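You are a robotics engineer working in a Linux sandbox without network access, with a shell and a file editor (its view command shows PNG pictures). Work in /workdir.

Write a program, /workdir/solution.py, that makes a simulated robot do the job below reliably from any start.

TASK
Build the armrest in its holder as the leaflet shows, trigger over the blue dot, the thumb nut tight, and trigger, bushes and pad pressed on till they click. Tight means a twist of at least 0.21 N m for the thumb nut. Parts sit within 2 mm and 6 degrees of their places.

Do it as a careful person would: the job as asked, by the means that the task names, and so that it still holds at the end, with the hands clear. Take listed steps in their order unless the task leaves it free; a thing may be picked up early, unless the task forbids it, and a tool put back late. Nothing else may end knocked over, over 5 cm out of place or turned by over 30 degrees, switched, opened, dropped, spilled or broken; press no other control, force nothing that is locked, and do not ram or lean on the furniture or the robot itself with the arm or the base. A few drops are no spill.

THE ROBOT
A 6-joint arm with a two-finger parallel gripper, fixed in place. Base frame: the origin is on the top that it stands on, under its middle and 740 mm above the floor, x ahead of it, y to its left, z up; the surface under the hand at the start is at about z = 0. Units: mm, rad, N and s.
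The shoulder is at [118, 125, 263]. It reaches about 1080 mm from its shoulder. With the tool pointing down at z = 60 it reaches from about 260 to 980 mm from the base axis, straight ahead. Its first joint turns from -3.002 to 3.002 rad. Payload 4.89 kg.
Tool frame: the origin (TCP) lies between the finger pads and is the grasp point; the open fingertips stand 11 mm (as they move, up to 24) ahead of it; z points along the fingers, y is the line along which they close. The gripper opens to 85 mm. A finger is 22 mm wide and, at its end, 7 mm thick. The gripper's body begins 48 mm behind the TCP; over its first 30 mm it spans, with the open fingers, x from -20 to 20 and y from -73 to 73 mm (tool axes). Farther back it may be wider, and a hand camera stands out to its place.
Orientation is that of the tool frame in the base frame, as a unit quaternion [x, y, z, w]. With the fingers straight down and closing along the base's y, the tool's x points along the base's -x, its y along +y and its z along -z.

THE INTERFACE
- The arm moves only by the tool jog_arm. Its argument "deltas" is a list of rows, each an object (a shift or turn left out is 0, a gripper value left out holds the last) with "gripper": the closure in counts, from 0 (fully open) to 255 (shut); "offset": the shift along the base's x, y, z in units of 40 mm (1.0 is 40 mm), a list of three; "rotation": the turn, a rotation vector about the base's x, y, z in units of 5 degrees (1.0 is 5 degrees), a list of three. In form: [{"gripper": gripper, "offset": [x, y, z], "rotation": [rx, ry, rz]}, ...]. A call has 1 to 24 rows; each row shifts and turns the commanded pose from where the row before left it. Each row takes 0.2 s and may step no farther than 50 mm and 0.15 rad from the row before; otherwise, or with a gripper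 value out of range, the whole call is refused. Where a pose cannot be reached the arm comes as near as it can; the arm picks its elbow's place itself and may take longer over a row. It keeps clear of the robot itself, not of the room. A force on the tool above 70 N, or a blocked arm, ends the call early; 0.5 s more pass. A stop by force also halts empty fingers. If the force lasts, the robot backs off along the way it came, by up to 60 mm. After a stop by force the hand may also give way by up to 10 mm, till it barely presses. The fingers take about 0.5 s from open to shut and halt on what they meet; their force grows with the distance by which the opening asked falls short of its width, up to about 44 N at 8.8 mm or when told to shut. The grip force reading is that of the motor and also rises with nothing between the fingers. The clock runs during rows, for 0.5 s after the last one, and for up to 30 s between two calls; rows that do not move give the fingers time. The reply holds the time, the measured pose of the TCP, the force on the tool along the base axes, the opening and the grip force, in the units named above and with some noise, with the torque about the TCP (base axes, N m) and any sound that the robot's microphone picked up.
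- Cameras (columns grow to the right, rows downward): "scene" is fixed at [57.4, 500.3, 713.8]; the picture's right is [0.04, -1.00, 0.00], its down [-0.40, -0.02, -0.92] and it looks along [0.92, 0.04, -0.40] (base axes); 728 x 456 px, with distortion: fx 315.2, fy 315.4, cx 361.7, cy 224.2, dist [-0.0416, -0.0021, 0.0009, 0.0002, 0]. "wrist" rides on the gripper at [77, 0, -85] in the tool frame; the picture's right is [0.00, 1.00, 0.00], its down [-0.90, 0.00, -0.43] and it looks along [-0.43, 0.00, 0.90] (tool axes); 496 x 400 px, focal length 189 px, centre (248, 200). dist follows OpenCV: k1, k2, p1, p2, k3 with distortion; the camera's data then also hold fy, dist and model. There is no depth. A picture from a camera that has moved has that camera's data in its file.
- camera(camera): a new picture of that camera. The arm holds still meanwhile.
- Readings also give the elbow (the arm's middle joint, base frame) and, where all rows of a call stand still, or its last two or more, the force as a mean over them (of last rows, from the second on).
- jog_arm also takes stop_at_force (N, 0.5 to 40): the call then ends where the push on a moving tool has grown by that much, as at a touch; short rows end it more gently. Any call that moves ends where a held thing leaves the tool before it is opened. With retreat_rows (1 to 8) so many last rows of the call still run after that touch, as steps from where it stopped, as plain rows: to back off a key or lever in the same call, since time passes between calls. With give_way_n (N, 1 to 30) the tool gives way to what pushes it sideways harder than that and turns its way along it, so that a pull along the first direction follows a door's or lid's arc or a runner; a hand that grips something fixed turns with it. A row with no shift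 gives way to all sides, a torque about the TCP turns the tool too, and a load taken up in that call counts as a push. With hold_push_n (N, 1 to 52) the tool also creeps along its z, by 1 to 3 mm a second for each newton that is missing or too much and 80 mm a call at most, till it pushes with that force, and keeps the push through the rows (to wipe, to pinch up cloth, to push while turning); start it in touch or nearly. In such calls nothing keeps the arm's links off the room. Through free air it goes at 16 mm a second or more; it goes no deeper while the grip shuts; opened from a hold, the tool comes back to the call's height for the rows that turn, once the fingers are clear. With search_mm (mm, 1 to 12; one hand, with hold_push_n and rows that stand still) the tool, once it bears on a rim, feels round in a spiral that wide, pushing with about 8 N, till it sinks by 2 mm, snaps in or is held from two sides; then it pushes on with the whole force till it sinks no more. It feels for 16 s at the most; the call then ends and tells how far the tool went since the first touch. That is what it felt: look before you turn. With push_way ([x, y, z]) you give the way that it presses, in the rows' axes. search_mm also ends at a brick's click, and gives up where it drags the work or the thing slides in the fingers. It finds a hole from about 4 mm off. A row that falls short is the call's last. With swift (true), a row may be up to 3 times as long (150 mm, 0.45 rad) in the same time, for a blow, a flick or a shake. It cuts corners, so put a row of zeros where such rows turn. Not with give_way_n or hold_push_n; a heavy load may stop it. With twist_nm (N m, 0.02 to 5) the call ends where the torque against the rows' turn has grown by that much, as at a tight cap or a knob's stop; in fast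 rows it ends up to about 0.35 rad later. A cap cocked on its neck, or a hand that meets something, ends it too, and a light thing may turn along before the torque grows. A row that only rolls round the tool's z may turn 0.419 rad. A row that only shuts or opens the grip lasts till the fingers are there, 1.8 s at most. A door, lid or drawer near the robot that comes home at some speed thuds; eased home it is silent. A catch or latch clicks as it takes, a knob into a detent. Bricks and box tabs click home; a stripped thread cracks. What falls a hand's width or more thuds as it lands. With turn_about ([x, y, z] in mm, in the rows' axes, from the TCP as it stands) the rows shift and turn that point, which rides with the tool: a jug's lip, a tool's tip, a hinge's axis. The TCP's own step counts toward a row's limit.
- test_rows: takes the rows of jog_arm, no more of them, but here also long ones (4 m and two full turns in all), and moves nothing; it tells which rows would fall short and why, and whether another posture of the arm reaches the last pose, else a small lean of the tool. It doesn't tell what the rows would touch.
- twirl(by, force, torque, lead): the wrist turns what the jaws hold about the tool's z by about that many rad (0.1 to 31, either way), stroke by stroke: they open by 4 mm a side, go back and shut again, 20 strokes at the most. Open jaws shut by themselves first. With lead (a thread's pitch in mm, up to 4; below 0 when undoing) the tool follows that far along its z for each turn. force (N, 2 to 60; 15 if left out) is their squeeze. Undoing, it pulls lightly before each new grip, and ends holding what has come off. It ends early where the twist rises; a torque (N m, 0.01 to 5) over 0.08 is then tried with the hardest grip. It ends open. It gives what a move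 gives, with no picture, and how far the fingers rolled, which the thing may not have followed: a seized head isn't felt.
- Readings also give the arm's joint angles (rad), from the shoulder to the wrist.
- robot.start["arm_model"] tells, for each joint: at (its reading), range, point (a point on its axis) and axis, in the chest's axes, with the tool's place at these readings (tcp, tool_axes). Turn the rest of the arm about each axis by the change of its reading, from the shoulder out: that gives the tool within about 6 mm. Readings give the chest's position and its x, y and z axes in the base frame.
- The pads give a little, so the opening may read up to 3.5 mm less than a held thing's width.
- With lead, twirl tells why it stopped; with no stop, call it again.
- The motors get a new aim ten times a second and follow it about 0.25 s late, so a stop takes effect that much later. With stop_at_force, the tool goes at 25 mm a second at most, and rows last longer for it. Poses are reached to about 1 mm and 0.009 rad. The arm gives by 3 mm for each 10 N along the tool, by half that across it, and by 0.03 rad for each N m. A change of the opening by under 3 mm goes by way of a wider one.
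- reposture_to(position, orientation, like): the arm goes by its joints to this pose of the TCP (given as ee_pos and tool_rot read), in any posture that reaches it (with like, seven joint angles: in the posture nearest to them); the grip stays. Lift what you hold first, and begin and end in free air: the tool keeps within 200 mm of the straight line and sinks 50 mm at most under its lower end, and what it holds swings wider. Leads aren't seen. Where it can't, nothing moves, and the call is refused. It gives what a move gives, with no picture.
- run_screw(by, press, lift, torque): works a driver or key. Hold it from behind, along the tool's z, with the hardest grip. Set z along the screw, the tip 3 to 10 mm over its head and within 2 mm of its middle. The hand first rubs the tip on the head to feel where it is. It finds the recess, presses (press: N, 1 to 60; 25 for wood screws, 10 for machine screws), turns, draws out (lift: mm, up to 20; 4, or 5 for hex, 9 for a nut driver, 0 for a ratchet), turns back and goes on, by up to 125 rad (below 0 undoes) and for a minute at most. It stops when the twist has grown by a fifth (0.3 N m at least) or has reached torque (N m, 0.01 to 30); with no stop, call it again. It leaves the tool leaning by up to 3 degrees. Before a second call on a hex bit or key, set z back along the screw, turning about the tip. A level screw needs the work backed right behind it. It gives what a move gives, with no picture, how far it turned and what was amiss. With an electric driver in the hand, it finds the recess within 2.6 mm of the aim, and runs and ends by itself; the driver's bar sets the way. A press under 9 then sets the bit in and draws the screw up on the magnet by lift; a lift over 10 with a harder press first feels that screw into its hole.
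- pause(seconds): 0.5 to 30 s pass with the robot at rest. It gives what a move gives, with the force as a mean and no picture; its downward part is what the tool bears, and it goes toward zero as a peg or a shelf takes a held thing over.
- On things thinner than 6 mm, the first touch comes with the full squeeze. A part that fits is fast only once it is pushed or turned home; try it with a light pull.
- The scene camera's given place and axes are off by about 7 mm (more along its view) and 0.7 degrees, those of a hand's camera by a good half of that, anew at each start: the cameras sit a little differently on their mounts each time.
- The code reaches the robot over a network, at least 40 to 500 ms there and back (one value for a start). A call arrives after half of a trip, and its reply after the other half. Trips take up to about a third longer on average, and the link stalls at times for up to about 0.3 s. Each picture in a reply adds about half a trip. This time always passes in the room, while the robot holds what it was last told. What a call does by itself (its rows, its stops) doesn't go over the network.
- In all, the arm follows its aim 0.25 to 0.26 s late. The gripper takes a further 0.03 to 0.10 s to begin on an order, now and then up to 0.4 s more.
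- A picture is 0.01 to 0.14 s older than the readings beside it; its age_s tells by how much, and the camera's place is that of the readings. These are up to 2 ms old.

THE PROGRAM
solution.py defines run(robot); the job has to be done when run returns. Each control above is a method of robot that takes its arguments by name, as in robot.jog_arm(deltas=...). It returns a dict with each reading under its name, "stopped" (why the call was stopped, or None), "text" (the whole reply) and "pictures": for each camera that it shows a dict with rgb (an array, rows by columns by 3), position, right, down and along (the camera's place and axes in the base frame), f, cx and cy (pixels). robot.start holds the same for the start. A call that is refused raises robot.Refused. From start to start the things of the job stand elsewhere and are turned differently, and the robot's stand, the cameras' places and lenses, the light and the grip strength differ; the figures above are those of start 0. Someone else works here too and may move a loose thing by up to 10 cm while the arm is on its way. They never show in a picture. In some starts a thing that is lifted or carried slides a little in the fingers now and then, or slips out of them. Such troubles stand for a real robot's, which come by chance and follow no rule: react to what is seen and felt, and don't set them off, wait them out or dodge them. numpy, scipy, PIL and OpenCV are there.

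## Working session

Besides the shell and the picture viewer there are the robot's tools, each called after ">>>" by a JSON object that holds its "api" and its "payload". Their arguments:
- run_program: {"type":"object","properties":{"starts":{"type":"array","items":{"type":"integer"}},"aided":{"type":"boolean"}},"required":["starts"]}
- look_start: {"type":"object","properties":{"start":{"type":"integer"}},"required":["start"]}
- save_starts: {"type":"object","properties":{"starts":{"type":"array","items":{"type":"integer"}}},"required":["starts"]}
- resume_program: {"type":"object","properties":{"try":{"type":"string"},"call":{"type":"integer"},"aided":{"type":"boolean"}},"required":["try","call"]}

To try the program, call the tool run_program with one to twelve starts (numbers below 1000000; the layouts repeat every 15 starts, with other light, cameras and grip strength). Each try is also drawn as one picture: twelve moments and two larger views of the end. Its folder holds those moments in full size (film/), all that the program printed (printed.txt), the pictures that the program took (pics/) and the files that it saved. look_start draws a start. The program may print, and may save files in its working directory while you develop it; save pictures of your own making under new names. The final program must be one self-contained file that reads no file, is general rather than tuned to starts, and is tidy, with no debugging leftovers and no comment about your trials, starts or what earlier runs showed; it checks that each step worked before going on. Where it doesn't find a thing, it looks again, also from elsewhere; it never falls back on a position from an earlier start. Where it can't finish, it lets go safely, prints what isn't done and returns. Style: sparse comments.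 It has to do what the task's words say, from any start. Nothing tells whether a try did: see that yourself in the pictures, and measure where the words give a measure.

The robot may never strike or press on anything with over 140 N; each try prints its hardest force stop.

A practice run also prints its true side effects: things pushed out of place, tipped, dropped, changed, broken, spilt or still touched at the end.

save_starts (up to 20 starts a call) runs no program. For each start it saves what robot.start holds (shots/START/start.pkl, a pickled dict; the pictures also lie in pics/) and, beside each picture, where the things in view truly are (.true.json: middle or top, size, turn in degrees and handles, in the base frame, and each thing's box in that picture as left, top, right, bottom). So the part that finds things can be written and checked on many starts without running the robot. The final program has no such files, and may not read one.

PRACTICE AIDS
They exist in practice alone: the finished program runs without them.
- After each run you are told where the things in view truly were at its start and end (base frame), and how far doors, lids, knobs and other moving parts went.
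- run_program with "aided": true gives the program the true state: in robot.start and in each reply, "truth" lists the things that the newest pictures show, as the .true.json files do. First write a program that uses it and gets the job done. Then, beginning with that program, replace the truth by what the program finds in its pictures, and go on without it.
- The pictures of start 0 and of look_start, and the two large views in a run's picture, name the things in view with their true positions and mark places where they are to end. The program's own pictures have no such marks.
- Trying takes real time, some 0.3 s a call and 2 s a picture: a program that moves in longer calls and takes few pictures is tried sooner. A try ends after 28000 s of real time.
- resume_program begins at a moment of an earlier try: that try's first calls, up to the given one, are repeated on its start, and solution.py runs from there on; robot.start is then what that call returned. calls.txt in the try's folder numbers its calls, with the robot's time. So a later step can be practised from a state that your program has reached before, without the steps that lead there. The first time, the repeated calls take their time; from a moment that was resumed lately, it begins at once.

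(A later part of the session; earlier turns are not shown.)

```bash
cd /workdir && cat src/e_find.py src/f_plan.py
```

```text
# ---------------------------------------------------------------- finding things

def seen_at(view, image, points):
    """A picture's values where it shows these points, and whether it shows them."""
    pixels = view.project(points)
    shown = view.shows(pixels)
    at = np.where(shown[..., None], pixels + 0.5, 0).astype(int)
    return image[at[..., 1], at[..., 0]], shown


class Table:
    """The rectangle of the green table top, as far as the pictures show it."""

    def __init__(self, views):
        x, y = np.meshgrid(np.arange(-600, 1800, 8.0), np.arange(-1500, 1500, 8.0))
        points, votes = np.dstack([x, y, 0 * x]), np.zeros(x.shape)
        for view in views:
            solid = ndimage.binary_opening(view.green, np.ones((5, 5)))
            values, shown = seen_at(view, solid, points)
            votes += shown * (values - 0.45)
        green = ndimage.binary_opening(votes > 0, iterations=2)
        labels, count = ndimage.label(ndimage.binary_closing(green, iterations=3))
        sizes = np.bincount(labels[green], minlength=count + 1)[1:]
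        if not count or sizes.max() < 500:
            raise Setback("the table is not in sight")
        keep = np.isin(labels, 1 + np.flatnonzero(sizes > 0.15 * sizes.max()))
        centre, size, angle = cv2.minAreaRect(points[keep][:, :2].astype(np.float32))
        self.pose, self.half = pose([*centre, 0], turn(Z * angle * DEG)), np.array(size) / 2

    def inset(self, points):
        """How far inside the table's outline each point lies."""
        return (self.half - np.abs(apply(inverse(self.pose), points)[..., :2])).min(-1)

    def grid(self, spacing):
        xs, ys = (np.arange(-int(h / spacing), int(h / spacing) + 1) * spacing for h in self.half)
        return apply(self.pose, at_height(np.array(list(itertools.product(xs, ys))), 0))

    def walls(self, views):
        """Planes beyond those edges of the table where no floor shows and the robot does not stand."""
        planes = []
        for axis, side in itertools.product((0, 1), (1, -1)):
            out, along = side * self.pose[:3, axis], self.pose[:3, 1 - axis]
            edge = self.pose[:3, 3] + out * self.half[axis]
            strip = np.array([edge + out * d + along * t * self.half[1 - axis]
                              for d in (90, 130, 170) for t in np.linspace(-0.9, 0.9, 30)])
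            dim = np.concatenate([values[shown] for values, shown in (seen_at(v, v.dim, strip) for v in views)])
            floor = len(dim) > 20 and dim.mean() > 0.4
            if not floor and (edge - SHOULDER) @ out > 200:
                planes.append([*-out, edge @ out + 15])
        return np.array(planes).reshape(-1, 4)


# Things whose outline and colour don't tell which way round they stand.
TWO_WAY = [HOLDER, PARTS_BOARD, SLEEVE_BOARD]

# How far a pixel of each of COLOURS speaks for a thing of some material.
LIKENESS = {
    "wood": [-1, 1, 0, 0.5, 0, 0, 0, -0.2, -0.2],
    "brass": [-0.4, -0.15, 1, -0.6, -0.6, -0.1, -0.2, -0.1, 0],
    "orange": [-1, -0.5, -1, 1, -1, -0.3, -0.5, -1, -1],
    "blue": [-1, -1, -1, -1, 1, -0.3, -0.5, -0.3, -1],
    "black": [-1, -1, -1, -1, -0.5, 1, 1, -0.2, -1],
    "steel": [-1, -0.7, -0.3, -0.3, -0.3, -0.2, 0.3, 1, 0.7],
    "white": [-1, -0.7, -1, -1, -1, -1, -1, 0.2, 1],
    "tin": [-1, -1, -1, -1, 1, 0, 0.3, 1, 1],
    "paper": [-1, -0.5, 0, 0, 0, 0.5, 0.8, 1, 1],
}


def silhouette(view, thing):
    mask = np.zeros(view.hand.shape, np.uint8)
    for solid in thing.shape.solids:
        corners = apply(thing.pose, solid.corners)
        between = (corners[:, None] + np.linspace(0, 1, 9)[:, None, None, None] * (corners - corners[:, None]))
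        points = between.reshape(-1, 3) if solid.radius > 100 else corners
        points = points[(points - view.eye) @ view.camera[:3, 2] > 20]
        if len(points):
            cv2.fillConvexPoly(mask, cv2.convexHull(np.round(view.project(points)).astype(np.int32)), 1)
    return cv2.dilate(mask, np.ones((3, 3), np.uint8)) > 0


def off_table(view, table):
    """The pixels whose rays miss the table."""
    u, v = np.meshgrid(*(np.arange(0, n, 4) + 1.5 - c for n, c in zip(view.size, view.centre)))
    rays = np.dstack([u, v, np.full(u.shape, view.f)]) @ view.camera[:3, :3].T
    ground = view.eye + rays * view.eye[2] / np.maximum(-rays[..., 2:], 1e-3)
    return np.kron(table.inset(ground) < 22, np.ones((4, 4), bool))[:view.size[1], :view.size[0]]


class Evidence:
    """What some pictures say for a thing of one colour, leaving out the given pixels."""

    def __init__(self, colour, views, masks):
        self.layers = []
        for view, mask in zip(views, masks):
            values = np.array(LIKENESS[colour], np.float32)[view.colours]
            values = cv2.GaussianBlur(np.where(mask, np.minimum(values, 0) * (view.colours == 0), values), (0, 0), 0.7)
            shown = (view.hand == 0).astype(np.float32)
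            lens = np.array([[view.f, 0, view.centre[0]], [0, view.f, view.centre[1]], [0, 0, 1]])
            self.layers.append((lens @ inverse(view.camera)[:3], cv2.merge([values * shown, shown])))

    def at(self, points):
        """A value from -1 to 1 for each point, with near pictures counting most."""
        count = points.size // 3
        flat = np.resize(points.astype(np.float32), (count // 256 + 1, 256, 3))
        total = np.zeros(flat.shape[:2] + (2,), np.float32)
        for matrix, image in self.layers:
            u, v, depth = cv2.split(cv2.transform(flat, matrix))
            scale = 1 / np.maximum(depth, 20)
            share = np.minimum(1.5, 300 * scale) * (depth > 20)
            total += cv2.remap(image, u * scale, v * scale, cv2.INTER_LINEAR) * cv2.merge([share, share])
        return (total[..., 0] / (total[..., 1] + 0.4)).ravel()[:count].reshape(points.shape[:-1])


class Probe:
    """Points of a thing that must show its colour, and for some kinds points round it that must not."""

    def __init__(self, kind, T, count=45):
        thing = Thing(kind, T)
        low, high = thing.corners.min(0), thing.corners.max(0)
        steps = np.clip(np.sqrt(count * (high - low)[:2] / (high - low)[1::-1]).round(), 3, 20).astype(int)
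        places = np.array(list(itertools.product(*[a + (b - a) * (np.arange(n) + 0.5) / n
                                                   for a, b, n in zip(low, high, steps)])))
        places = places + 0.7 * (places - (low + high)[:2] / 2) / steps
        bottom, top = thing.span(places)
        hit = top > bottom
        mirrors = kind.colour in ("steel", "wood", "paper")
        shares = [1.0] if mirrors else [0.2, 0.5] if kind is PLUNGER else [0.15, 1.0]
        inside = apply(inverse(T), np.vstack([np.column_stack([places[hit], (1 - k) * bottom[hit] + k * top[hit]])
                                              for k in shares]))
        around = np.zeros((0, 3))
        if kind in (RING, WASHER):
            inside = inside[norm(inside[:, :2]) > 4.5]
            around = at_height(circle(kind.shape.high[0] + 5, count=12), kind.shape.middle[2])
        if kind is LEAFLET:
            around = np.array([[x, -108, 0] for x in range(-200, 201, 40)]
                              + [[x, y, 1.7 * (y + 96)] for x in (-225, 225) for y in (-96, -85, -74, -63)])
        share = 0.7 if len(around) else 1.0
        self.points = np.vstack([inside, around])
        self.weights = np.r_[np.full(len(inside), share / len(inside)), np.full(len(around), share - 1) / len(around)]

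    def score(self, evidence, places, R):
        return evidence.at(places[:, None] + self.points @ np.swapaxes(R, -1, -2)) @ self.weights


def floors(room, kind, spots):
    """The spots at each height at which a thing of this kind might lie."""
    if kind not in PARTS:
        return spots
    tops = np.max([0 * spots[:, 2]] + [thing.span(spots)[1] for thing in room.things if thing.built_in], 0)
    on_armrest = (spots + tops[:, None] * Z)[tops > 0]
    return np.concatenate([spots + Z * lift for lift in (0, BOARD_TOP, PEG_TOP)] + [on_armrest])


def rough_poses(kind, evidence, room, centre, radius):
    """Poses from a lattice that suit the colours best, as (score, pose, probe)."""
    found, table = [], room.table
    for rest in kind.rests:
        probe, extent = Probe(kind, rest), np.ptp(apply(rest, kind.shape.corners), axis=0)
        spots = table.grid(np.clip(0.25 * extent[:2].min(), 4, 30))
        near = (norm(spots[:, :2] - centre[:2]) < radius) & ((norm(spots) < 1300) | (kind not in PARTS))
        spots = floors(room, kind, spots[near])
        lying = apply(rest, probe.points)
        values = evidence.at(spots + Z * np.median(lying[norm(lying[:, :2]) < 0.4 * extent[:2].max(), 2]))
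        if kind in (RING, WASHER):
            spots = spots[values > -0.6]
            values = probe.score(evidence, spots + rest[:3, 3], rest[:3, :3])
        best = np.argsort(-values)[:250 if extent.max() < 60 else 500]
        spots = spots[best[values[best] > -0.1]]
        upright = abs(rest[2, 2]) > 0.99
        half = (kind.symmetry == 2 or kind in TWO_WAY) and upright or kind.reversible and abs(rest[2, 2]) < 0.01
        yaws = range(0, 180 if half else 360, 10 if extent.max() > 60 else 30) if kind.symmetry or not upright else [0]
        for yaw in yaws if len(spots) else []:
            T = pose(R=table.pose[:3, :3] @ turn(Z * yaw * DEG)) @ rest
            scores = probe.score(evidence, spots + T[:3, 3], T[:3, :3])
            if kind is LEAFLET:
                scores -= table.inset(spots[:, None] + apply(T, kind.shape.corners)).min(1) < -30
            found += [(scores[k], shifted(T, spots[k]), probe) for k in np.argsort(-scores)[:25]]
    return sorted(found, key=lambda entry: -entry[0])


def polish(kind, T, probe, evidence):
    """Nudges a pose to where the colours fit best. Only low parts are taken to tilt."""
    rng, middle, extent = np.random.default_rng(0), probe.points.mean(0), np.ptp(apply(T, kind.shape.corners), axis=0)
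    reach, loose = np.clip(0.1 * kind.shape.radius, 2, 14), kind in PARTS
    tilt = 8 * DEG * (loose and extent[2] < 1.4 * extent[:2].min())
    mean, sigma, centre = np.zeros(6), np.array([reach, reach, 4 * loose, tilt, tilt, 7 * DEG]), apply(T, middle)
    for _ in range(7):
        steps = mean + sigma * rng.standard_normal((90, 6))
        turns = Rotation.from_rotvec(steps[:, 3:]).as_matrix() @ T[:3, :3]
        scores = probe.score(evidence, centre + steps[:, :3] - turns @ middle, turns)
        elite = steps[np.argsort(0.05 * norm(steps[:, 3:5]) - scores)[:12]]
        mean, sigma = elite.mean(0), 0.3 * sigma + 0.8 * elite.std(0)
    return shifted(turned(T, mean[3:], centre), mean[:3])


def best_views(views, thing, count):
    worth = [view.shows(view.project(thing.corners)).mean() / norm(view.eye - thing.middle) for view in views]
    return [views[k] for k in np.argsort(worth)[::-1][:count] if worth[k] > 0]


def reaches_for(thing, views):
    """How far to look for edges in each round of a fit, in pixels."""
    scale = np.mean([view.f / norm(view.eye - thing.middle) for view in views] or [0])
    first = np.clip(scale * (40 if thing.kind is LEAFLET else 10 if thing.shape.radius > 80 else 4), 3, 12)
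    return tuple(np.round(2 * np.geomspace(first, 2, 3 + (first > 5))) / 2)


class Finder:
    """Searches some pictures for one thing after another."""

    def __init__(self, views, room, ignore=()):
        self.views, self.room, self.known = views, room, []
        self.beyond = [off_table(view, room.table) for view in views]
        self.taken = [np.zeros_like(mask) for mask in self.beyond]
        self.boards = [np.zeros_like(mask) for mask in self.beyond]
        self.evidence = functools.lru_cache(1)(self.gather)
        for thing in [room.stand] + room.things:
            if thing not in ignore:
                self.explain(thing)

    def explain(self, thing):
        """Marks the pixels that a known thing accounts for."""
        self.known.append(thing)
        alike = (np.array(LIKENESS[thing.kind.colour]) > 0) | (thing.kind in BYSTANDERS + [STAND])
        for view, mask in zip(self.views, self.boards if thing.kind in BOARDS else self.taken):
            mask |= silhouette(view, thing) & alike[view.colours]
        self.evidence.cache_clear()

    def gather(self, colour):
        grey = colour in ("black", "steel", "white", "tin")
        return Evidence(colour, self.views, [taken | beyond & grey | board & (colour == "wood") for taken, beyond, board
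                                             in zip(self.taken, self.beyond, self.boards)])

    def unlikely(self, thing):
        """A penalty for a thing that floats, or is sunk into something."""
        points = apply(thing.pose, thing.shape.points)
        gap = np.min([points[:, 2]] + [other.distance(points) for other in self.known])
        return np.clip(0.03 * (abs(gap) - 4), 0, 0.3) * (thing.kind in PARTS)

    def judge(self, kind, T):
        """Fits a thing to the edges, from a first guess, and returns it with its merit."""
        thing = Thing(kind, T)
        near = best_views(self.views, thing, 6)
        reaches = reaches_for(thing, near)
        if kind in PARTS:
            support = fit_lying(thing, near, reaches, self.known)
        else:
            fit([thing], near, reaches, LEVEL, self.known)
            support = edge_support(thing, near, self.known)
        if kind in SLABS and support > 0.25:
            over = Thing(kind, thing.pose @ turned(np.eye(4), X * np.pi, kind.shape.solids[0].middle))
            support = max(support, fit_lying(over, near, reaches[-2:], self.known))
            likeliest(thing, [thing.pose, over.pose], near, self.known)
        T = thing.pose
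        colour = Probe(kind, T).score(self.evidence(kind.colour), T[None, :3, 3], T[:3, :3])[0]
        if kind is WASHER and any(other.kind in (PLATE, HOLDER) and other.distance(thing.corners).min() < 3
                                  for other in self.known):
            colour = max(colour, 0.5)
        return thing, 0.5 * colour + support + 0.08 * (thing.up[2] > 0.9) - self.unlikely(thing)

    def search(self, kind, centre=np.zeros(3), radius=np.inf, tries=6):
        """The thing of this kind that the pictures bear out best, if any, and its merit."""
        evidence = self.evidence(kind.colour)
        rough = rough_poses(kind, evidence, self.room, centre, radius)
        found, tried = [(None, 0.0)], []
        for score, T, probe in rough:
            middle = apply(T, kind.shape.middle)
            if len(tried) >= tries or score < rough[0][0] - 0.45:
                break
            if any(norm(middle - other) < 0.5 * kind.shape.radius and angle_between(T[2, :3], R[2]) < 0.3
                   and (kind.symmetry == 0 or angle_between(T[0, :3], R[0]) < 0.6) for other, R in tried):
                continue
            tried.append((middle, T[:3, :3]))
            T = polish(kind, T, probe, evidence)
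            found += [self.judge(kind, guess) for guess in ([T, T @ HALF_TURN] if kind in TWO_WAY else [T])]
        return max(found, key=lambda entry: entry[1])


# ---------------------------------------------------------------- planning paths and views

def spread(poses, points):
    """The points as they stand at each of the poses."""
    return points @ np.swapaxes(poses[..., :3, :3], -1, -2) + poses[..., None, :3, 3]


def skin(shape, spacing=7.0):
    """Points all over a shape."""
    points = [shape.points[::max(1, len(shape.points) // 120)]]
    for solid in shape.solids:
        low, high = solid.corners.min(0), solid.corners.max(0)
        grid = np.array(list(itertools.product(*[np.linspace(a + 0.01, b - 0.01, 2 + int((b - a) / spacing))
                                                 for a, b in zip(low, high)])))
        points.append(grid[(solid.distance(grid) <= 0) & (solid.distance(grid) > -spacing / 2)])
    return np.vstack(points)


SKINS = {kind: skin(kind.shape) for kind in PARTS}
SLIDE, HOVER = 12.0, 25.0


def backed(tools, distance):
    return tools @ pose(-Z * distance)


def line_distance(points, a, b):
    t = np.clip(np.sum((points - a) * (b - a), -1) / np.sum((b - a) ** 2, -1), 0, 1)
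    return norm(points - a - t[..., None] * (b - a))


def clear_of_itself(tools, q, width):
    """Whether the hand and the forearm keep as far from the robot's own body as it demands."""
    elbow, end, corner, _ = np.moveaxis(arm_chain(q)[1], -2, 0)[:, :, None]
    centres, radii, _ = hand_balls(width)
    some = (radii > 10) | (np.arange(len(radii)) % 7 == 0)
    hand, radii, on_camera = spread(tools, centres[some]), radii[some], centres[some, 0] > 50
    arm, thickness = (balls[..., 3:15, :] if balls.ndim > 1 else balls[3:15] for balls in arm_balls(q))
    foot, (plate, pole) = SHOULDER * [1, 1, 0.4], STAND.shape.solids
    spare = [line_distance(arm, foot, SHOULDER) - thickness - 113,
             line_distance(hand, foot, SHOULDER) - radii - 98,
             line_distance(hand, SHOULDER + corner - end, elbow + corner - end) - radii - np.where(on_camera, 88, 98),
             (line_distance(hand, elbow, end) - radii - 92)[:, on_camera],
             plate.distance(hand) - radii - 12, plate.distance(arm) - thickness - 27,
             pole.distance(arm) - thickness - 20]
    return np.hstack(spare).min(1) > 0


class Room:
    """Everything that the robot knows to be around it."""

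    def __init__(self):
        self.stand = Thing(STAND, np.eye(4))
        self.things = []
        self.walls = np.zeros((0, 4))
        self.table = None
        self.unknown_below = 0.0

    def all(self, kind):
        return [thing for thing in self.things if thing.kind is kind]

    def one(self, kind):
        return next(iter(self.all(kind)), None)

    def loose(self, kinds=PARTS):
        return [thing for thing in self.things if thing.kind in kinds and not thing.built_in]

    def changed(self, without=(), adding=()):
        room = copy.copy(self)
        room.things = [thing for thing in self.things if thing not in without] + list(adding)
        return room

    def gaps(self, points, radii, ignore=(), within=25.0):
        """For balls in the base frame, each one's gap to the table, the walls and the things."""
        flat, radii = points.reshape(-1, 3), np.broadcast_to(radii, points.shape[:-1]).ravel()
        reach = within + radii.max()
        distance = np.minimum(flat[:, 2] - self.unknown_below, reach)
        for wall in self.walls:
            distance = np.minimum(distance, flat @ wall[:3] + wall[3])
        low, high = flat.min(0) - reach, flat.max(0) + reach
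        for thing in self.things + [self.stand]:
            corners = thing.corners
            if thing not in ignore and (corners.max(0) > low).all() and (corners.min(0) < high).all():
                margin = 8.0 if thing.kind in BYSTANDERS else 0.0
                distance = np.minimum(distance, thing.distance(flat, reach + margin) - margin)
        return np.minimum(distance - radii, within).reshape(points.shape[:-1])

    def hand_gap(self, tools, width, ignore=(), within=25.0):
        """The least gap of the hand and arm at each tool pose; far below zero where out of reach."""
        q = joints_for(tools)
        result = np.full(len(tools), -100.0)
        ok = allowed(q)
        ok[ok] = clear_of_itself(tools[ok], q[ok], width)
        if ok.any():
            centres, radii, _ = hand_balls(width)
            big = radii > 10
            result[ok] = np.minimum.reduce([
                self.gaps(spread(tools[ok], centres[~big]), radii[~big], ignore, within).min(1),
                self.gaps(spread(tools[ok], centres[big]), radii[big], ignore, within + 3).min(1) - 3,
                self.gaps(*arm_balls(q[ok]), ignore, within + 5).min(1) - 5])
        return result

    def gap(self, tools, width, load=None, within=25.0):
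        """The same with a held part, given as (thing, its pose in the tool frame), which may slide down."""
        if load is None:
            return self.hand_gap(tools, width, (), within)
        thing, held = load
        points = spread(tools @ held, SKINS[thing.kind])
        part = self.gaps(np.hstack([points, points - SLIDE * Z]), 0.0, [thing], within).min(1)
        return np.minimum(part, self.hand_gap(tools, width, [thing], within))


def joint_line(a, b):
    """Tool poses on the straight line between two sets of joint angles, a row apart."""
    tools = arm_chain(a + np.linspace(0, 1, 12)[:, None] * (b - a))[0]
    swing = max(norm(turn_of(q[:3, :3] @ p[:3, :3].T)) for p, q in zip(tools, tools[1:]))
    count = int(np.ceil(11 * max(norm(np.diff(tools[:, :3, 3], axis=0)).max() / 44, swing / 0.135, 0.01)))
    return arm_chain(a + np.linspace(0, 1, 3 * count + 1)[1:, None] * (b - a))[0]


def raised(tool, height):
    """Joint angles that put the tool at this height, drawn in toward the base as far as needed."""
    inward = -unit((tool[:3, 3] - SHOULDER) * [1, 1, 0])
    for back in (0, 15, 40, 80, 140, -30, -80):
        q = joints_for(shifted(tool, Z * max(0, height - tool[2, 3]) + inward * back))
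        if allowed(q):
            return q
    return None


def side_steps(room, tool, width, load):
    """If something overhangs the hand at this pose, the best places beside it from which it can rise."""
    above = np.array([shifted(tool, Z * z) for z in range(0, 170, 12)])
    above = above[allowed(joints_for(above))]
    if len(above) < 3 or room.gap(above[2:], width, load).min() > 7:
        return []
    found = []
    for around, length in itertools.product(range(0, 360, 45), (25, 60, 110)):
        step = turn(Z * around * DEG) @ X * length
        way = np.array([shifted(tool, t * step) for t in (0.25, 0.5, 0.75)] + list(shifted(above, step)))
        found.append((room.gap(way, width, load, 14.0).min() - length / 40, shifted(tool, step)))
    return [place for _, place in sorted(found, key=lambda entry: -entry[0])[:2]]


def routes_between(start, goal, outs, backs):
    """Lists of joint angles to pass through, the simplest first. Outs and backs are poses near the ends."""
    yield []
    high = max(start[2, 3], goal[2, 3])
    for out, back in itertools.product(outs, backs):
        before, after = [joints_for(out)] * (out is not start), [joints_for(back)] * (back is not goal)
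        for height in [high, high + 30, high + 70, max(high + 110, 250), 330, 420]:
            first, last = raised(out, height), raised(back, height)
            ways = [[first], [last], [first, last]]
            if first is not None and last is not None:
                ways += [[first, np.r_[first[:5], last[5]], last], [first, np.r_[last[:5], first[5]], last]]
            for way in ways:
                if all(q is not None and allowed(q) for q in before + way + after):
                    yield before + way + after


def plan_path(room, start, goal, width, load=None):
    """Tool poses that lead from start to goal clear of everything, or None."""
    a, b = joints_for(start), joints_for(goal)
    if not allowed(b) or np.isnan(a).any():
        return None
    ends = np.minimum(room.gap(np.array([start, goal]), width, load), 14) - 1.5
    outs, backs = (side_steps(room, end, width, load) + [end, backed(end, 90)] for end in (start, goal))
    for margin in (14.0, 6.0, 2.0):
        for route in routes_between(start, goal, outs, backs):
            stops = [a] + route + [b]
            legs = [joint_line(p, q) for p, q in zip(stops, stops[1:]) if p is a or norm(p - q) > 1e-4]
            tools = np.concatenate(legs)
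            need = np.minimum(ends[0] + margin / 70 * norm(tools[:, :3, 3] - start[:3, 3]),
                              ends[1] + margin / 70 * norm(tools[:, :3, 3] - goal[:3, 3])).clip(None, margin)
            if all((room.gap(tools[k::3], width, load, 16.0) >= need[k::3]).all() for k in (1, 0, 2)):
                return [tool for leg in legs for tool in [*leg[2::3], leg[-1]]][:-1]
    return None


def camera_at(eye, target, upward, lift=0.0):
    """The tool pose that aims the camera at a point, which then shows above the picture's middle."""
    along = unit(target - eye)
    right = unit(np.cross(along, upward))
    axes = turn(-right * lift) @ np.column_stack([right, np.cross(along, right), along])
    return pose(eye, axes) @ inverse(CAMERA_MOUNT)


def plan_views(room, tool, target, distance, count, width=WIDE, taken=()):
    """Tool poses for pictures of a point from well-spread directions, in the order to take them."""
    tools, rays, costs = [], [], []
    for height, around, extra in itertools.product((80, 62, 48, 35), range(0, 360, 30), (0, 45, 110, 200)):
        out = turn(Z * around * DEG) @ X
        ray = np.cos(height * DEG) * out + np.sin(height * DEG) * Z
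        for roll in (0, 70, -70):
            tools.append(camera_at(target + ray * (distance + extra), target, turn(Z * roll * DEG) @ out, 8 * DEG))
            rays.append(ray)
            costs.append(extra / 60 + abs(height - 62) / 50 + abs(roll) / 300)
    tools, rays, costs = np.array(tools), np.array(rays), np.array(costs)
    ok = np.flatnonzero(allowed(joints_for(tools)))
    ok = ok[room.hand_gap(tools[ok], width, within=14.0) > 12] if len(ok) else ok
    tools, rays, costs = tools[ok], rays[ok], costs[ok]
    sight = target + rays[:, None] * np.arange(20, 150, 8.0)[:, None]
    for thing in room.things if len(ok) else []:
        if thing.distance(target[None])[0] > 6:
            costs += 2.0 * (thing.distance(sight.reshape(-1, 3), 10.0).reshape(len(rays), -1).min(1) < 6)
    chosen, taken, q, joints = [], list(taken), joints_for(tool), joints_for(tools)
    for _ in range(count if len(ok) else 0):
        apart = np.min([angle_between(rays, ray) for ray in taken] + [np.full(len(rays), 50 * DEG)], 0)
        best = np.argmin(costs + 0.25 * np.abs(joints - q).max(1) - apart / (12 * DEG))
        chosen.append(tools[best])
        taken.append(rays[best])
        q = joints[best]
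    return chosen


def plan_survey(room, tool, points, height, farthest, count, width, inset=-50.0):
    """Tool poses for up to so many pictures that between them show each point from several sides."""
    lattice = room.table.grid(110.0)
    tools = []
    for place, pitch, roll in itertools.product(lattice, (-20, 10, 40), range(-150, 151, 60)):
        heading = turn(Z * np.arctan2(place[1], place[0] - SHOULDER[0]))
        R = heading @ turn(-Y * pitch * DEG) @ turn(Z * roll * DEG) @ DOWN
        tools.append(pose(place + Z * height - R @ CAMERA_MOUNT[:3, 3], R))
    tools = np.array(tools)
    tools = tools[allowed(joints_for(tools))]
    tools = tools[(room.table.inset(backed(tools, HAND_LENGTH)[:, :3, 3]) > inset)
                  & (room.table.inset(tools[:, :3, 3]) > inset)]
    tools = tools[room.hand_gap(tools, width, within=16.0) > 15]
    cameras, joints = tools @ CAMERA_MOUNT, joints_for(tools)
    rays = points - cameras[:, None, :3, 3]
    x, y, z = np.moveaxis(rays @ cameras[:, :3, :3], -1, 0)
    worth = (np.abs(x) < 1.2 * z) * (y > -0.95 * z) * (y < 0.3 * z) * np.clip(3 - 3 * norm(rays) / farthest, 0, 1)
    rays, need, chosen, q = unit(rays), np.ones(len(points)), [], joints_for(tool)
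    for _ in range(count if len(tools) else 0):
        gain = worth @ need
        best = np.argmax(gain / (1 + 0.1 * np.abs(joints - q).max(1)))
        if gain[best] < 0.012 * len(points):
            break
        chosen.append(best)
        need, q = need * (1 - 0.7 * worth[best]), joints[best]
        alike = np.clip(1 - np.arccos(np.clip(np.sum(rays * rays[best], -1), -1, 1)) / (30 * DEG), 0, 1)
        worth = worth * (1 - alike * worth[best])
    ordered, q = [], joints_for(tool)
    while chosen:
        nearest = min(chosen, key=lambda k: np.abs((joints[k] - q) * [3, 3, 3, 1, 1, 1]).max())
        chosen.remove(nearest)
        ordered.append(tools[nearest])
        q = joints[nearest]
    return ordered
```

```bash
cd /workdir && cat src/g_grips.py
```

```text
# ---------------------------------------------------------------- planning grips

class Grip:
    """A way to hold a part. The fingers lean from straight down about their closing line, reach past the
    point by depth and may stand aside of it. An exact grip is good enough to build the part in."""

    def __init__(self, kind, point, closing, width, lean, depth, aside, cost, exact):
        approach = turn(closing * lean * DEG) @ (np.cross(closing, X) if closing[2] else -Z)
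        axes = np.column_stack([np.cross(closing, approach), closing, approach])
        self.pose = pose(point + approach * (depth - fingertip(width)) + aside * axes[:, 0], axes)
        self.kind, self.point, self.width, self.cost, self.exact = kind, np.array(point), width, cost, exact

    def clears(self, width, distances):
        centres, radii, _ = hand_balls(width)
        points = spread(np.array([backed(self.pose, distance) for distance in distances]), centres)
        return (self.kind.shape.distance(points.reshape(-1, 3)).reshape(points.shape[:2]) - radii).min() > 0.3

    def openings(self):
        """The openings with which the hand gets round the part itself, each with a cost."""
        options = [(min(WIDE, self.width + spare), cost) for spare, cost in [(18, 0), (11, 0.5), (6, 2)]]
        fits = self.clears(self.width + 2, [0])
        return [(width, cost) for width, cost in options if fits and self.clears(width, [0, 10, 22, 35])]

    def likeness(self, other):
        """A cost for being like a grip that has failed."""
        return (self.width == other.width) * (0.5 + (self.point == other.point).all()) + (self is other)

    def squared(self, held):
        """The part's pose in the tool frame once the fingers have centred it."""
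        point = apply(held, self.point)
        return shifted(turned(held, turn_of(turn_between(held[:3, :3] @ self.pose[:3, 1], Y)), point), -Y * point[1])


def grips_for(kind):
    """Points, depths and side steps come as {value: cost}."""

    def family(closing, width, points, depths, asides=None, limit=105, exact=-1, cost=0.0, least=0):
        leans = [lean for lean in range(-limit, limit + 1, 15) if abs(lean) >= least and lean > -180]
        options = itertools.product(points.items(), depths.items(), (asides or {0: 0}).items(), leans,
                                    (1, -1) if kind.symmetry == 1 else (1,))
        return [Grip(kind, [x, 0, z], side * closing, width, lean, depth, aside, cost + c1 + c2 + c3,
                     abs(lean) <= exact and abs(x) < 30 and not (aside and kind is NUT))
                for ((x, z), c1), (depth, c2), (aside, c3), lean, side in options]

    def along(xs, z, step):
        return {(x, z): abs(x) / step for x in xs}

    edge = {0: 0, -5.5: 1, 5.5: 1}
    if kind is COLUMN:
        return [grip for closing, width, cost in [(Y, 21, 0), (X, 46, 0.2)] for grip in
                family(closing, width, {(0, 105): 0}, {15: 0, 6: 1.5}, None, 90, 60, cost)
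                + family(closing, width, {(0, 85): 1, (0, 60): 1}, {6: 0, 2: 1}, None, 90, 60, cost)]
    if kind is SLEEVE:
        grips = family(Y, 44, along([-28, 0, 25, 50], 80, 40), {10: 0, 3: 1.5}, None, 180, 45)
        for closing, width in [(Y, 35), (X, 59)]:
            grips += family(closing, width, {(0, 25): 1, (0, 45): 0}, {8: 0, 0: 1}, None, 180, cost=3)
        for a in range(0, 180, 15):
            grips += family(turn(Z * a * DEG) @ Y, 8, {(0, 102): 0}, {6: 0}, None, 90, cost=4)
        return grips
    if kind is TRIGGER:
        return (family(Y, 24, {(0, 39): 0}, {3.5: 0, 1: 1.5}, edge, 180, 15)
                + family(X, 18, {(0, 39): 0}, {3.5: 0, 1: 1.5}, edge, 180, 15, 0.3)
                + family(Y, 16, {(0, 18): 0}, {3: 0, 0: 1}, edge, 180, cost=2)
                + family(X, 12, {(0, 18): 0}, {3: 0, 0: 1}, edge, 180, cost=2))
    if kind is PLUNGER:
        corner = {-7.5: 1.5, 7.5: 1.5}
        return (family(Y, 12, {(0, 8): 0}, {3.5: 0, 1.5: 1.5}, {0: 0, -4: 0.7, 4: 0.7, **corner}, 105, 105)
                + family(Y, 12, {(0, 10.5): 1.5}, {3.5: 0}, corner, 30, least=30))
    if kind is RING:
        return family(Y, 36, {(0, 2): 0}, {9: 0, 3.5: 1, 1.2: 2.5, -1: 4}, edge, 45, 30)
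    if kind is WASHER:
        return family(Y, 24, {(0, 1.25): 0}, {7: 0, 3: 1, 0.7: 2.5, -1.5: 4}, edge, 45, 30)
    if kind is NUT:
        return family(Y, 28, {(0, 6): 0}, {3.5: 0, 1: 1, -1.5: 2.5}, edge, 90, 0)
    if kind is BUSH:
        return family(Y, 30, {(0, 8): 0}, {4: 0, 1: 1, -2: 2.5}, edge, 90, 15)
    if kind is PLATE:
        points = along([0, -15, 15, -35, 35, -55, 55], 3.5, 40)
        grips = family(Y, 44, points, {2.5: 0, -0.5: 1.5, -3.5: 3}, None, 180, 30)
        for skew, width, depth in [(0, 44, 6), (-29, 42, 7), (29, 42, 7)]:
            grips += family(turn(X * skew * DEG) @ Y, width, points, {depth: 0}, None, 180, cost=skew ** 2 / 900, least=105)
        return grips + family(Z, 7, along([0, -20, 20], 3.5, 40), {-4: 0, -10: 1}, None, 180, cost=2)
    points = along([0, -25, 25, -50, 50, -75, 75], 14, 40)
    return (family(Y, 56, points, {9: 0, 3: 1, -3: 2.5}, None, 180, 15)
            + family(Z, 29, along([0, -40, 40], 14.5, 40), {0: 0, -10: 1}, None, 180, cost=2))


GRIPS = {kind: grips_for(kind) for kind in PARTS}
WEIGHTS = {COLUMN: 2.1, SLEEVE: 1.7, PLATE: 3.0, PAD: 1.5}


def discomfort(tools):
    """A cost for tool poses that lean or are near the ends of the arm's range; infinite beyond them."""
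    q, lean = joints_for(tools), np.arccos(np.clip(-tools[..., 2, 2], -1, 1)) / (30 * DEG)
    cost = 3 * np.maximum(0, 0.45 - q[..., 2]) + np.maximum(0, np.abs(q[..., 5]) - 2.2) + 0.15 * np.abs(q[..., 5])
    return np.where(allowed(q), cost + lean + 0.3 * lean ** 2, np.inf)


def over_table(grips, poses):
    """For each pose of a part and each grip: whether the hand stays above the table."""
    ups, which = np.unique(np.round(poses[:, 2], 3), axis=0, return_inverse=True)
    lowest = []
    for grip, spare in itertools.product(grips, (0, 6)):
        centres, radii, _ = hand_balls(grip.width + spare)
        lowest.append((ups[:, :3] @ apply(grip.pose, centres).T - radii - 3 * (radii > 10)).min(1) + ups[:, 3])
    return np.minimum(lowest[::2], lowest[1::2]).T[which.ravel()] > 0.3


def reach_costs(kind, grips, poses, rise=25.0):
    """For each pose of a part and each grip: the discomfort, and a cost for the weight's leverage."""
    costs, (i, k) = np.full((len(poses), len(grips)), np.inf), np.nonzero(over_table(grips, poses))
    tools = poses[i] @ np.array([grip.pose for grip in grips])[k]
    levers = (poses[i, :3, :3] @ (kind.shape.middle - np.array([grip.point for grip in grips]))[k, :, None])[..., 0]
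    costs[i, k] = (np.maximum.reduce([discomfort(t) for t in (tools, shifted(tools, rise * Z), backed(tools, 35))])
                   + WEIGHTS.get(kind, 0.2) * np.abs(np.sum(np.cross(levers, Z) * tools[:, :3, 1], -1)) / 40)
    return costs


def crowding_costs(room, thing, grip, poses, costs, rise):
    """Adds a cost for what stands round the hand at each pose of the part; gives the opening to use too."""
    tools, total, opening = poses @ grip.pose, np.full(len(poses), np.inf), np.zeros(len(poses))
    live = np.flatnonzero(np.isfinite(costs))
    for lift in (0, rise / 3, rise):
        if len(live):
            live = live[room.hand_gap(shifted(tools[live], lift * Z), grip.width, [thing], 2.0) > 0.3]
    for width, extra in grip.openings if len(live) else []:
        some = live[total[live] > costs[live] + extra + 0.5]
        for back in (0, 10, 22, 35):
            if len(some):
                some = some[room.hand_gap(backed(tools[some], back), width, [thing], 2.0) > 0.3]
        if len(some):
            cost = costs[some] + extra + 0.7 * (5 - room.hand_gap(shifted(tools[some], 5 * Z), width, [thing], 5.0))
            cost += 0.2 * (8 - room.hand_gap(shifted(tools[some], 45 * Z), width, [thing], 8.0).clip(0))
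            better = cost < total[some]
            total[some[better]], opening[some[better]] = cost[better], width
    return total, opening


Plan = collections.namedtuple("Plan", "cost grip start opening goal release")


def plan_move(room, thing, grips, goals, extra=0.0, rise=25.0):
    """The best way to take a part and bring it down at one of the goals, each with an extra cost; or None."""
    kind, T, goals = thing.kind, thing.pose, np.array(goals)
    if kind.symmetry == 0:
        T = T @ pose(R=turn(Z * np.arctan2(T[2, 1], T[2, 0])))
    starts = T @ kind.twins
    taking = reach_costs(kind, grips, starts)
    taking += [grip.cost + sum(map(grip.likeness, thing.grips_tried)) for grip in grips]
    giving = reach_costs(kind, grips, goals, rise) + np.reshape(extra, (-1, 1))
    bounds, best = taking.min(0) + giving.min(0), None
    for k in np.argsort(bounds):
        if not bounds[k] < (best.cost - 0.5 if best else np.inf):
            break
        take, openings = crowding_costs(room, thing, grips[k], starts, taking[:, k], 25.0)
        if take.min() + giving[:, k].min() < (best.cost if best else np.inf):
            give, releases = crowding_costs(room, thing, grips[k], goals, giving[:, k], rise)
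            rolls = [np.nan_to_num(joints_for(poses @ grips[k].pose)[:, 5]) for poses in (starts, goals)]
            total = take[:, None] + give + 0.1 * np.abs(rolls[0][:, None] - rolls[1])
            i, j = np.unravel_index(total.argmin(), total.shape)
            if total[i, j] < (best.cost if best else np.inf):
                best = Plan(total[i, j], grips[k], starts[i], openings[i], goals[j], releases[j])
    return best


def free_spots(room, thing, count=2):
    """Places on the table that are easy to reach and have room for a part and the hand round it."""
    spots = room.table.grid(30.0)
    clear = np.min([other.distance(spots + Z * z, 250.0) - 50 * (other.kind in (HOLDER, LEAFLET))
                    for other in room.things + [room.stand] if other is not thing for z in (8, 80)], 0)
    radius = thing.shape.radius
    cost = (((norm(spots) - 620) / 120) ** 2 + norm(spots - thing.middle) / 400 + np.maximum(0, radius + 15 - clear)
            + np.maximum(0, 120 + 0.3 * radius - clear) / 8 + np.maximum(0, radius + 70 - room.table.inset(spots)) / 8)
    found = []
    for _ in range(count):
        found.append(spots[cost.argmin()])
        cost[norm(spots - found[-1]) < 150] = np.inf
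    return found


def resting_goals(room, thing, rests):
    """Poses in the open, with a cost for a drop and for a heading that is far from the holder's."""
    goals = np.array([shifted(pose(R=turn(Z * yaw * DEG)) @ rest, spot + Z * lift) for lift in (0.5, 3.0)
                      for spot in free_spots(room, thing) for rest in rests for yaw in range(0, 360, 20)])
    askew = 1 - np.cos(thing.kind.symmetry * angle_between(goals[:, :3, 0], room.one(HOLDER).pose[:3, 0]))
    return goals, np.repeat([0.0, 1.5], len(goals) // 2) + 0.4 * askew


def halfway_goals(room, thing):
    """Poses on the way to upright, each with the cost of the moves that must follow. A flat part
    may also be stood on an edge, from which it tips onto its underside."""
    kind, grips = thing.kind, GRIPS[thing.kind]
    twins = kind.twins[::1 if kind.symmetry else 6]
    stances = list({tuple(np.round(T[2, :3], 2)): T for rest in kind.rests for T in rest @ twins}.values())
    for tilt in [Y * 25, Y * 40, Y * 55, Y * 70, X * 30, X * 45] if kind in SLABS else []:
        tipped = pose(R=turn(tilt * DEG))
        stances += list(shifted(tipped, -Z * apply(tipped, kind.shape.corners)[:, 2].min()) @ twins)
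    goals, extra = resting_goals(room, thing, stances)
    lying = shifted(goals[:len(goals) // 2], -0.5 * Z)
    up = np.abs(lying[:, 2, 2]) if kind.reversible else lying[:, 2, 2]
    onward = np.where(up > (0.2 if kind in SLABS else 0.99), np.arccos(up.clip(-1, 1)) / (15 * DEG), 50.0)
    giving = reach_costs(kind, grips, goals) + extra[:, None] + [g.cost if g.openings else np.inf for g in grips]
    takings = [reach_costs(kind, grips, lying @ twin) for twin in twins]
    for _ in range(2):
        finishing = 4 + (giving + np.tile(onward, 2)[:, None]).min(0)
        for k, (twin, taking) in itertools.product(np.argsort(finishing), zip(twins, takings)):
            costs = taking[:, k] + finishing[k]
            costs[costs > onward - 1] = np.inf
            onward = np.minimum(onward, crowding_costs(room, thing, grips[k], lying @ twin, costs, 25.0)[0])
    return goals, extra + np.tile(onward, 2) + np.random.default_rng().random(len(goals))


def tipped_over(thing):
    """The pose in which a flat part ends that stands on an edge."""
    corners = thing.corners
    return turned(thing.pose, turn_of(turn_between(thing.up, Z)), corners[corners[:, 2].argmin()])


def plan_aside(room, thing):
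    """A way to put a part down in the open: upright if that can be done, or else on the way there."""
    grips = GRIPS[thing.kind]
    return (plan_move(room, thing, grips, *resting_goals(room, thing, thing.kind.rests[:1]))
            or plan_move(room, thing, grips, *halfway_goals(room, thing)))


def plan_drag(room, thing):
    """Two tool poses between which the shut fingers hook a far part's top edge and draw it nearer; or None."""
    outward, points = (thing.middle - SHOULDER) * [1, 1, 0], apply(thing.pose, thing.shape.points)
    if norm(outward) < 900:
        return None
    found = []
    for share, veer in itertools.product((-0.75, -0.5, 0, 0.5, 0.75), range(-45, 46, 15)):
        spot = apply(thing.pose, thing.shape.middle + share * thing.shape.high[0] * X)
        out = turn(Z * veer * DEG) @ unit(outward)
        side, near = np.cross(Z, out), points[norm(points - spot) < 70]
        front = points[np.abs((points - spot) @ side) < 12]
        stroke = 0
        while stroke < 120 and room.gaps(near - out * (stroke + 30) + 14 * Z, 0.0, [thing]).min() > 0:
            stroke += 30
        for lean, roll, bite in itertools.product((25, 35, 45, 55), range(0, 360, 90), (9, 5)) if stroke else []:
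            R = turn(-side * lean * DEG) @ np.column_stack([-out, side, -Z])
            edge = front[np.argmin(front @ R[:, 0])]
            place = edge - side * ((edge - spot) @ side) - R[:, 0] * (7.5 if roll % 180 else 11)
            tool = pose(place + R[:, 2] * (bite - fingertip(0)), R @ turn(Z * roll * DEG))
            cost = discomfort(tool) + abs(veer) / 40 - stroke / 30 - 2 * abs(share) - bite / 4
            found.append((cost, tool, -out * stroke))
    for cost, tool, stroke in sorted(found, key=lambda entry: entry[0])[:150]:
        way = np.array([shifted(tool, t * stroke) for t in np.linspace(0, 1, 8)] + [shifted(tool, 20 * Z)])
        if np.isfinite(cost) and room.hand_gap(way, 0.0, [thing]).min() > 2 and room.hand_gap(way[-1:], 0.0)[0] > 2:
            return shifted(way[0], -4 * Z), way[-2]
    return None


def plan_sweep(room, thing):
    """Two tool poses between which the shut fingers push a hemmed-in part toward more room; or None."""
    points, rng = apply(thing.pose, SKINS[thing.kind]), np.random.default_rng()
    leans = [np.zeros(3)] + [turn(Z * a * DEG) @ X * lean * DEG for a in range(0, 360, 45) for lean in (25, 50)]
    tall = [other for other in room.things if other is not thing and other.kind not in BOARDS]
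    low, high = points[:, 2].min(), points[:, 2].max()
    starts, strokes, costs = [], [], []
    for heading in range(0, 360, 30):
        way, free = turn(Z * heading * DEG) @ X, 0
        while free < 60 and room.gaps(points + way * (free + 15) + 3 * Z, 0.0, [thing]).min() > -1:
            free += 15
        end = thing.middle + way * free
        roomy = min([other.distance(end[None] + Z * z, 100.0)[0] for other in tall for z in (0, 100)] + [100])
        back = ((points - thing.middle) @ way).min() - 14
        for lean, roll, share in itertools.product(leans, range(0, 360, 90), (0.25, 0.6)) if free else []:
            R = turn(lean) @ turn(Z * (heading + roll) * DEG) @ DOWN
            tip = (thing.middle + way * back) * [1, 1, 0] + Z * (low + min(share * (high - low), 20 * share))
            starts.append(pose(tip + Z * norm(R[2, :2] * [11, 7.5]) - R[:, 2] * fingertip(0), R))
            strokes.append(way * (free + 6))
            costs.append(share - free / 15 - roomy / 15 + rng.random())
    if not starts or room.table.inset(thing.middle) < 100:
        return None
    for k in np.argsort(costs + discomfort(np.array(starts)))[:600]:
        way = np.array([shifted(starts[k], t * strokes[k]) for t in np.linspace(0, 1, 6)])
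        if room.hand_gap(way, 0.0, [thing], 3.0).min() > 1.2 and room.hand_gap(
                np.array([shifted(way[0], z * Z) for z in (0, 10, 20)]), 0.0, (), 3.0).min() > 1.2:
            return way[0], way[-1]
    return None
```

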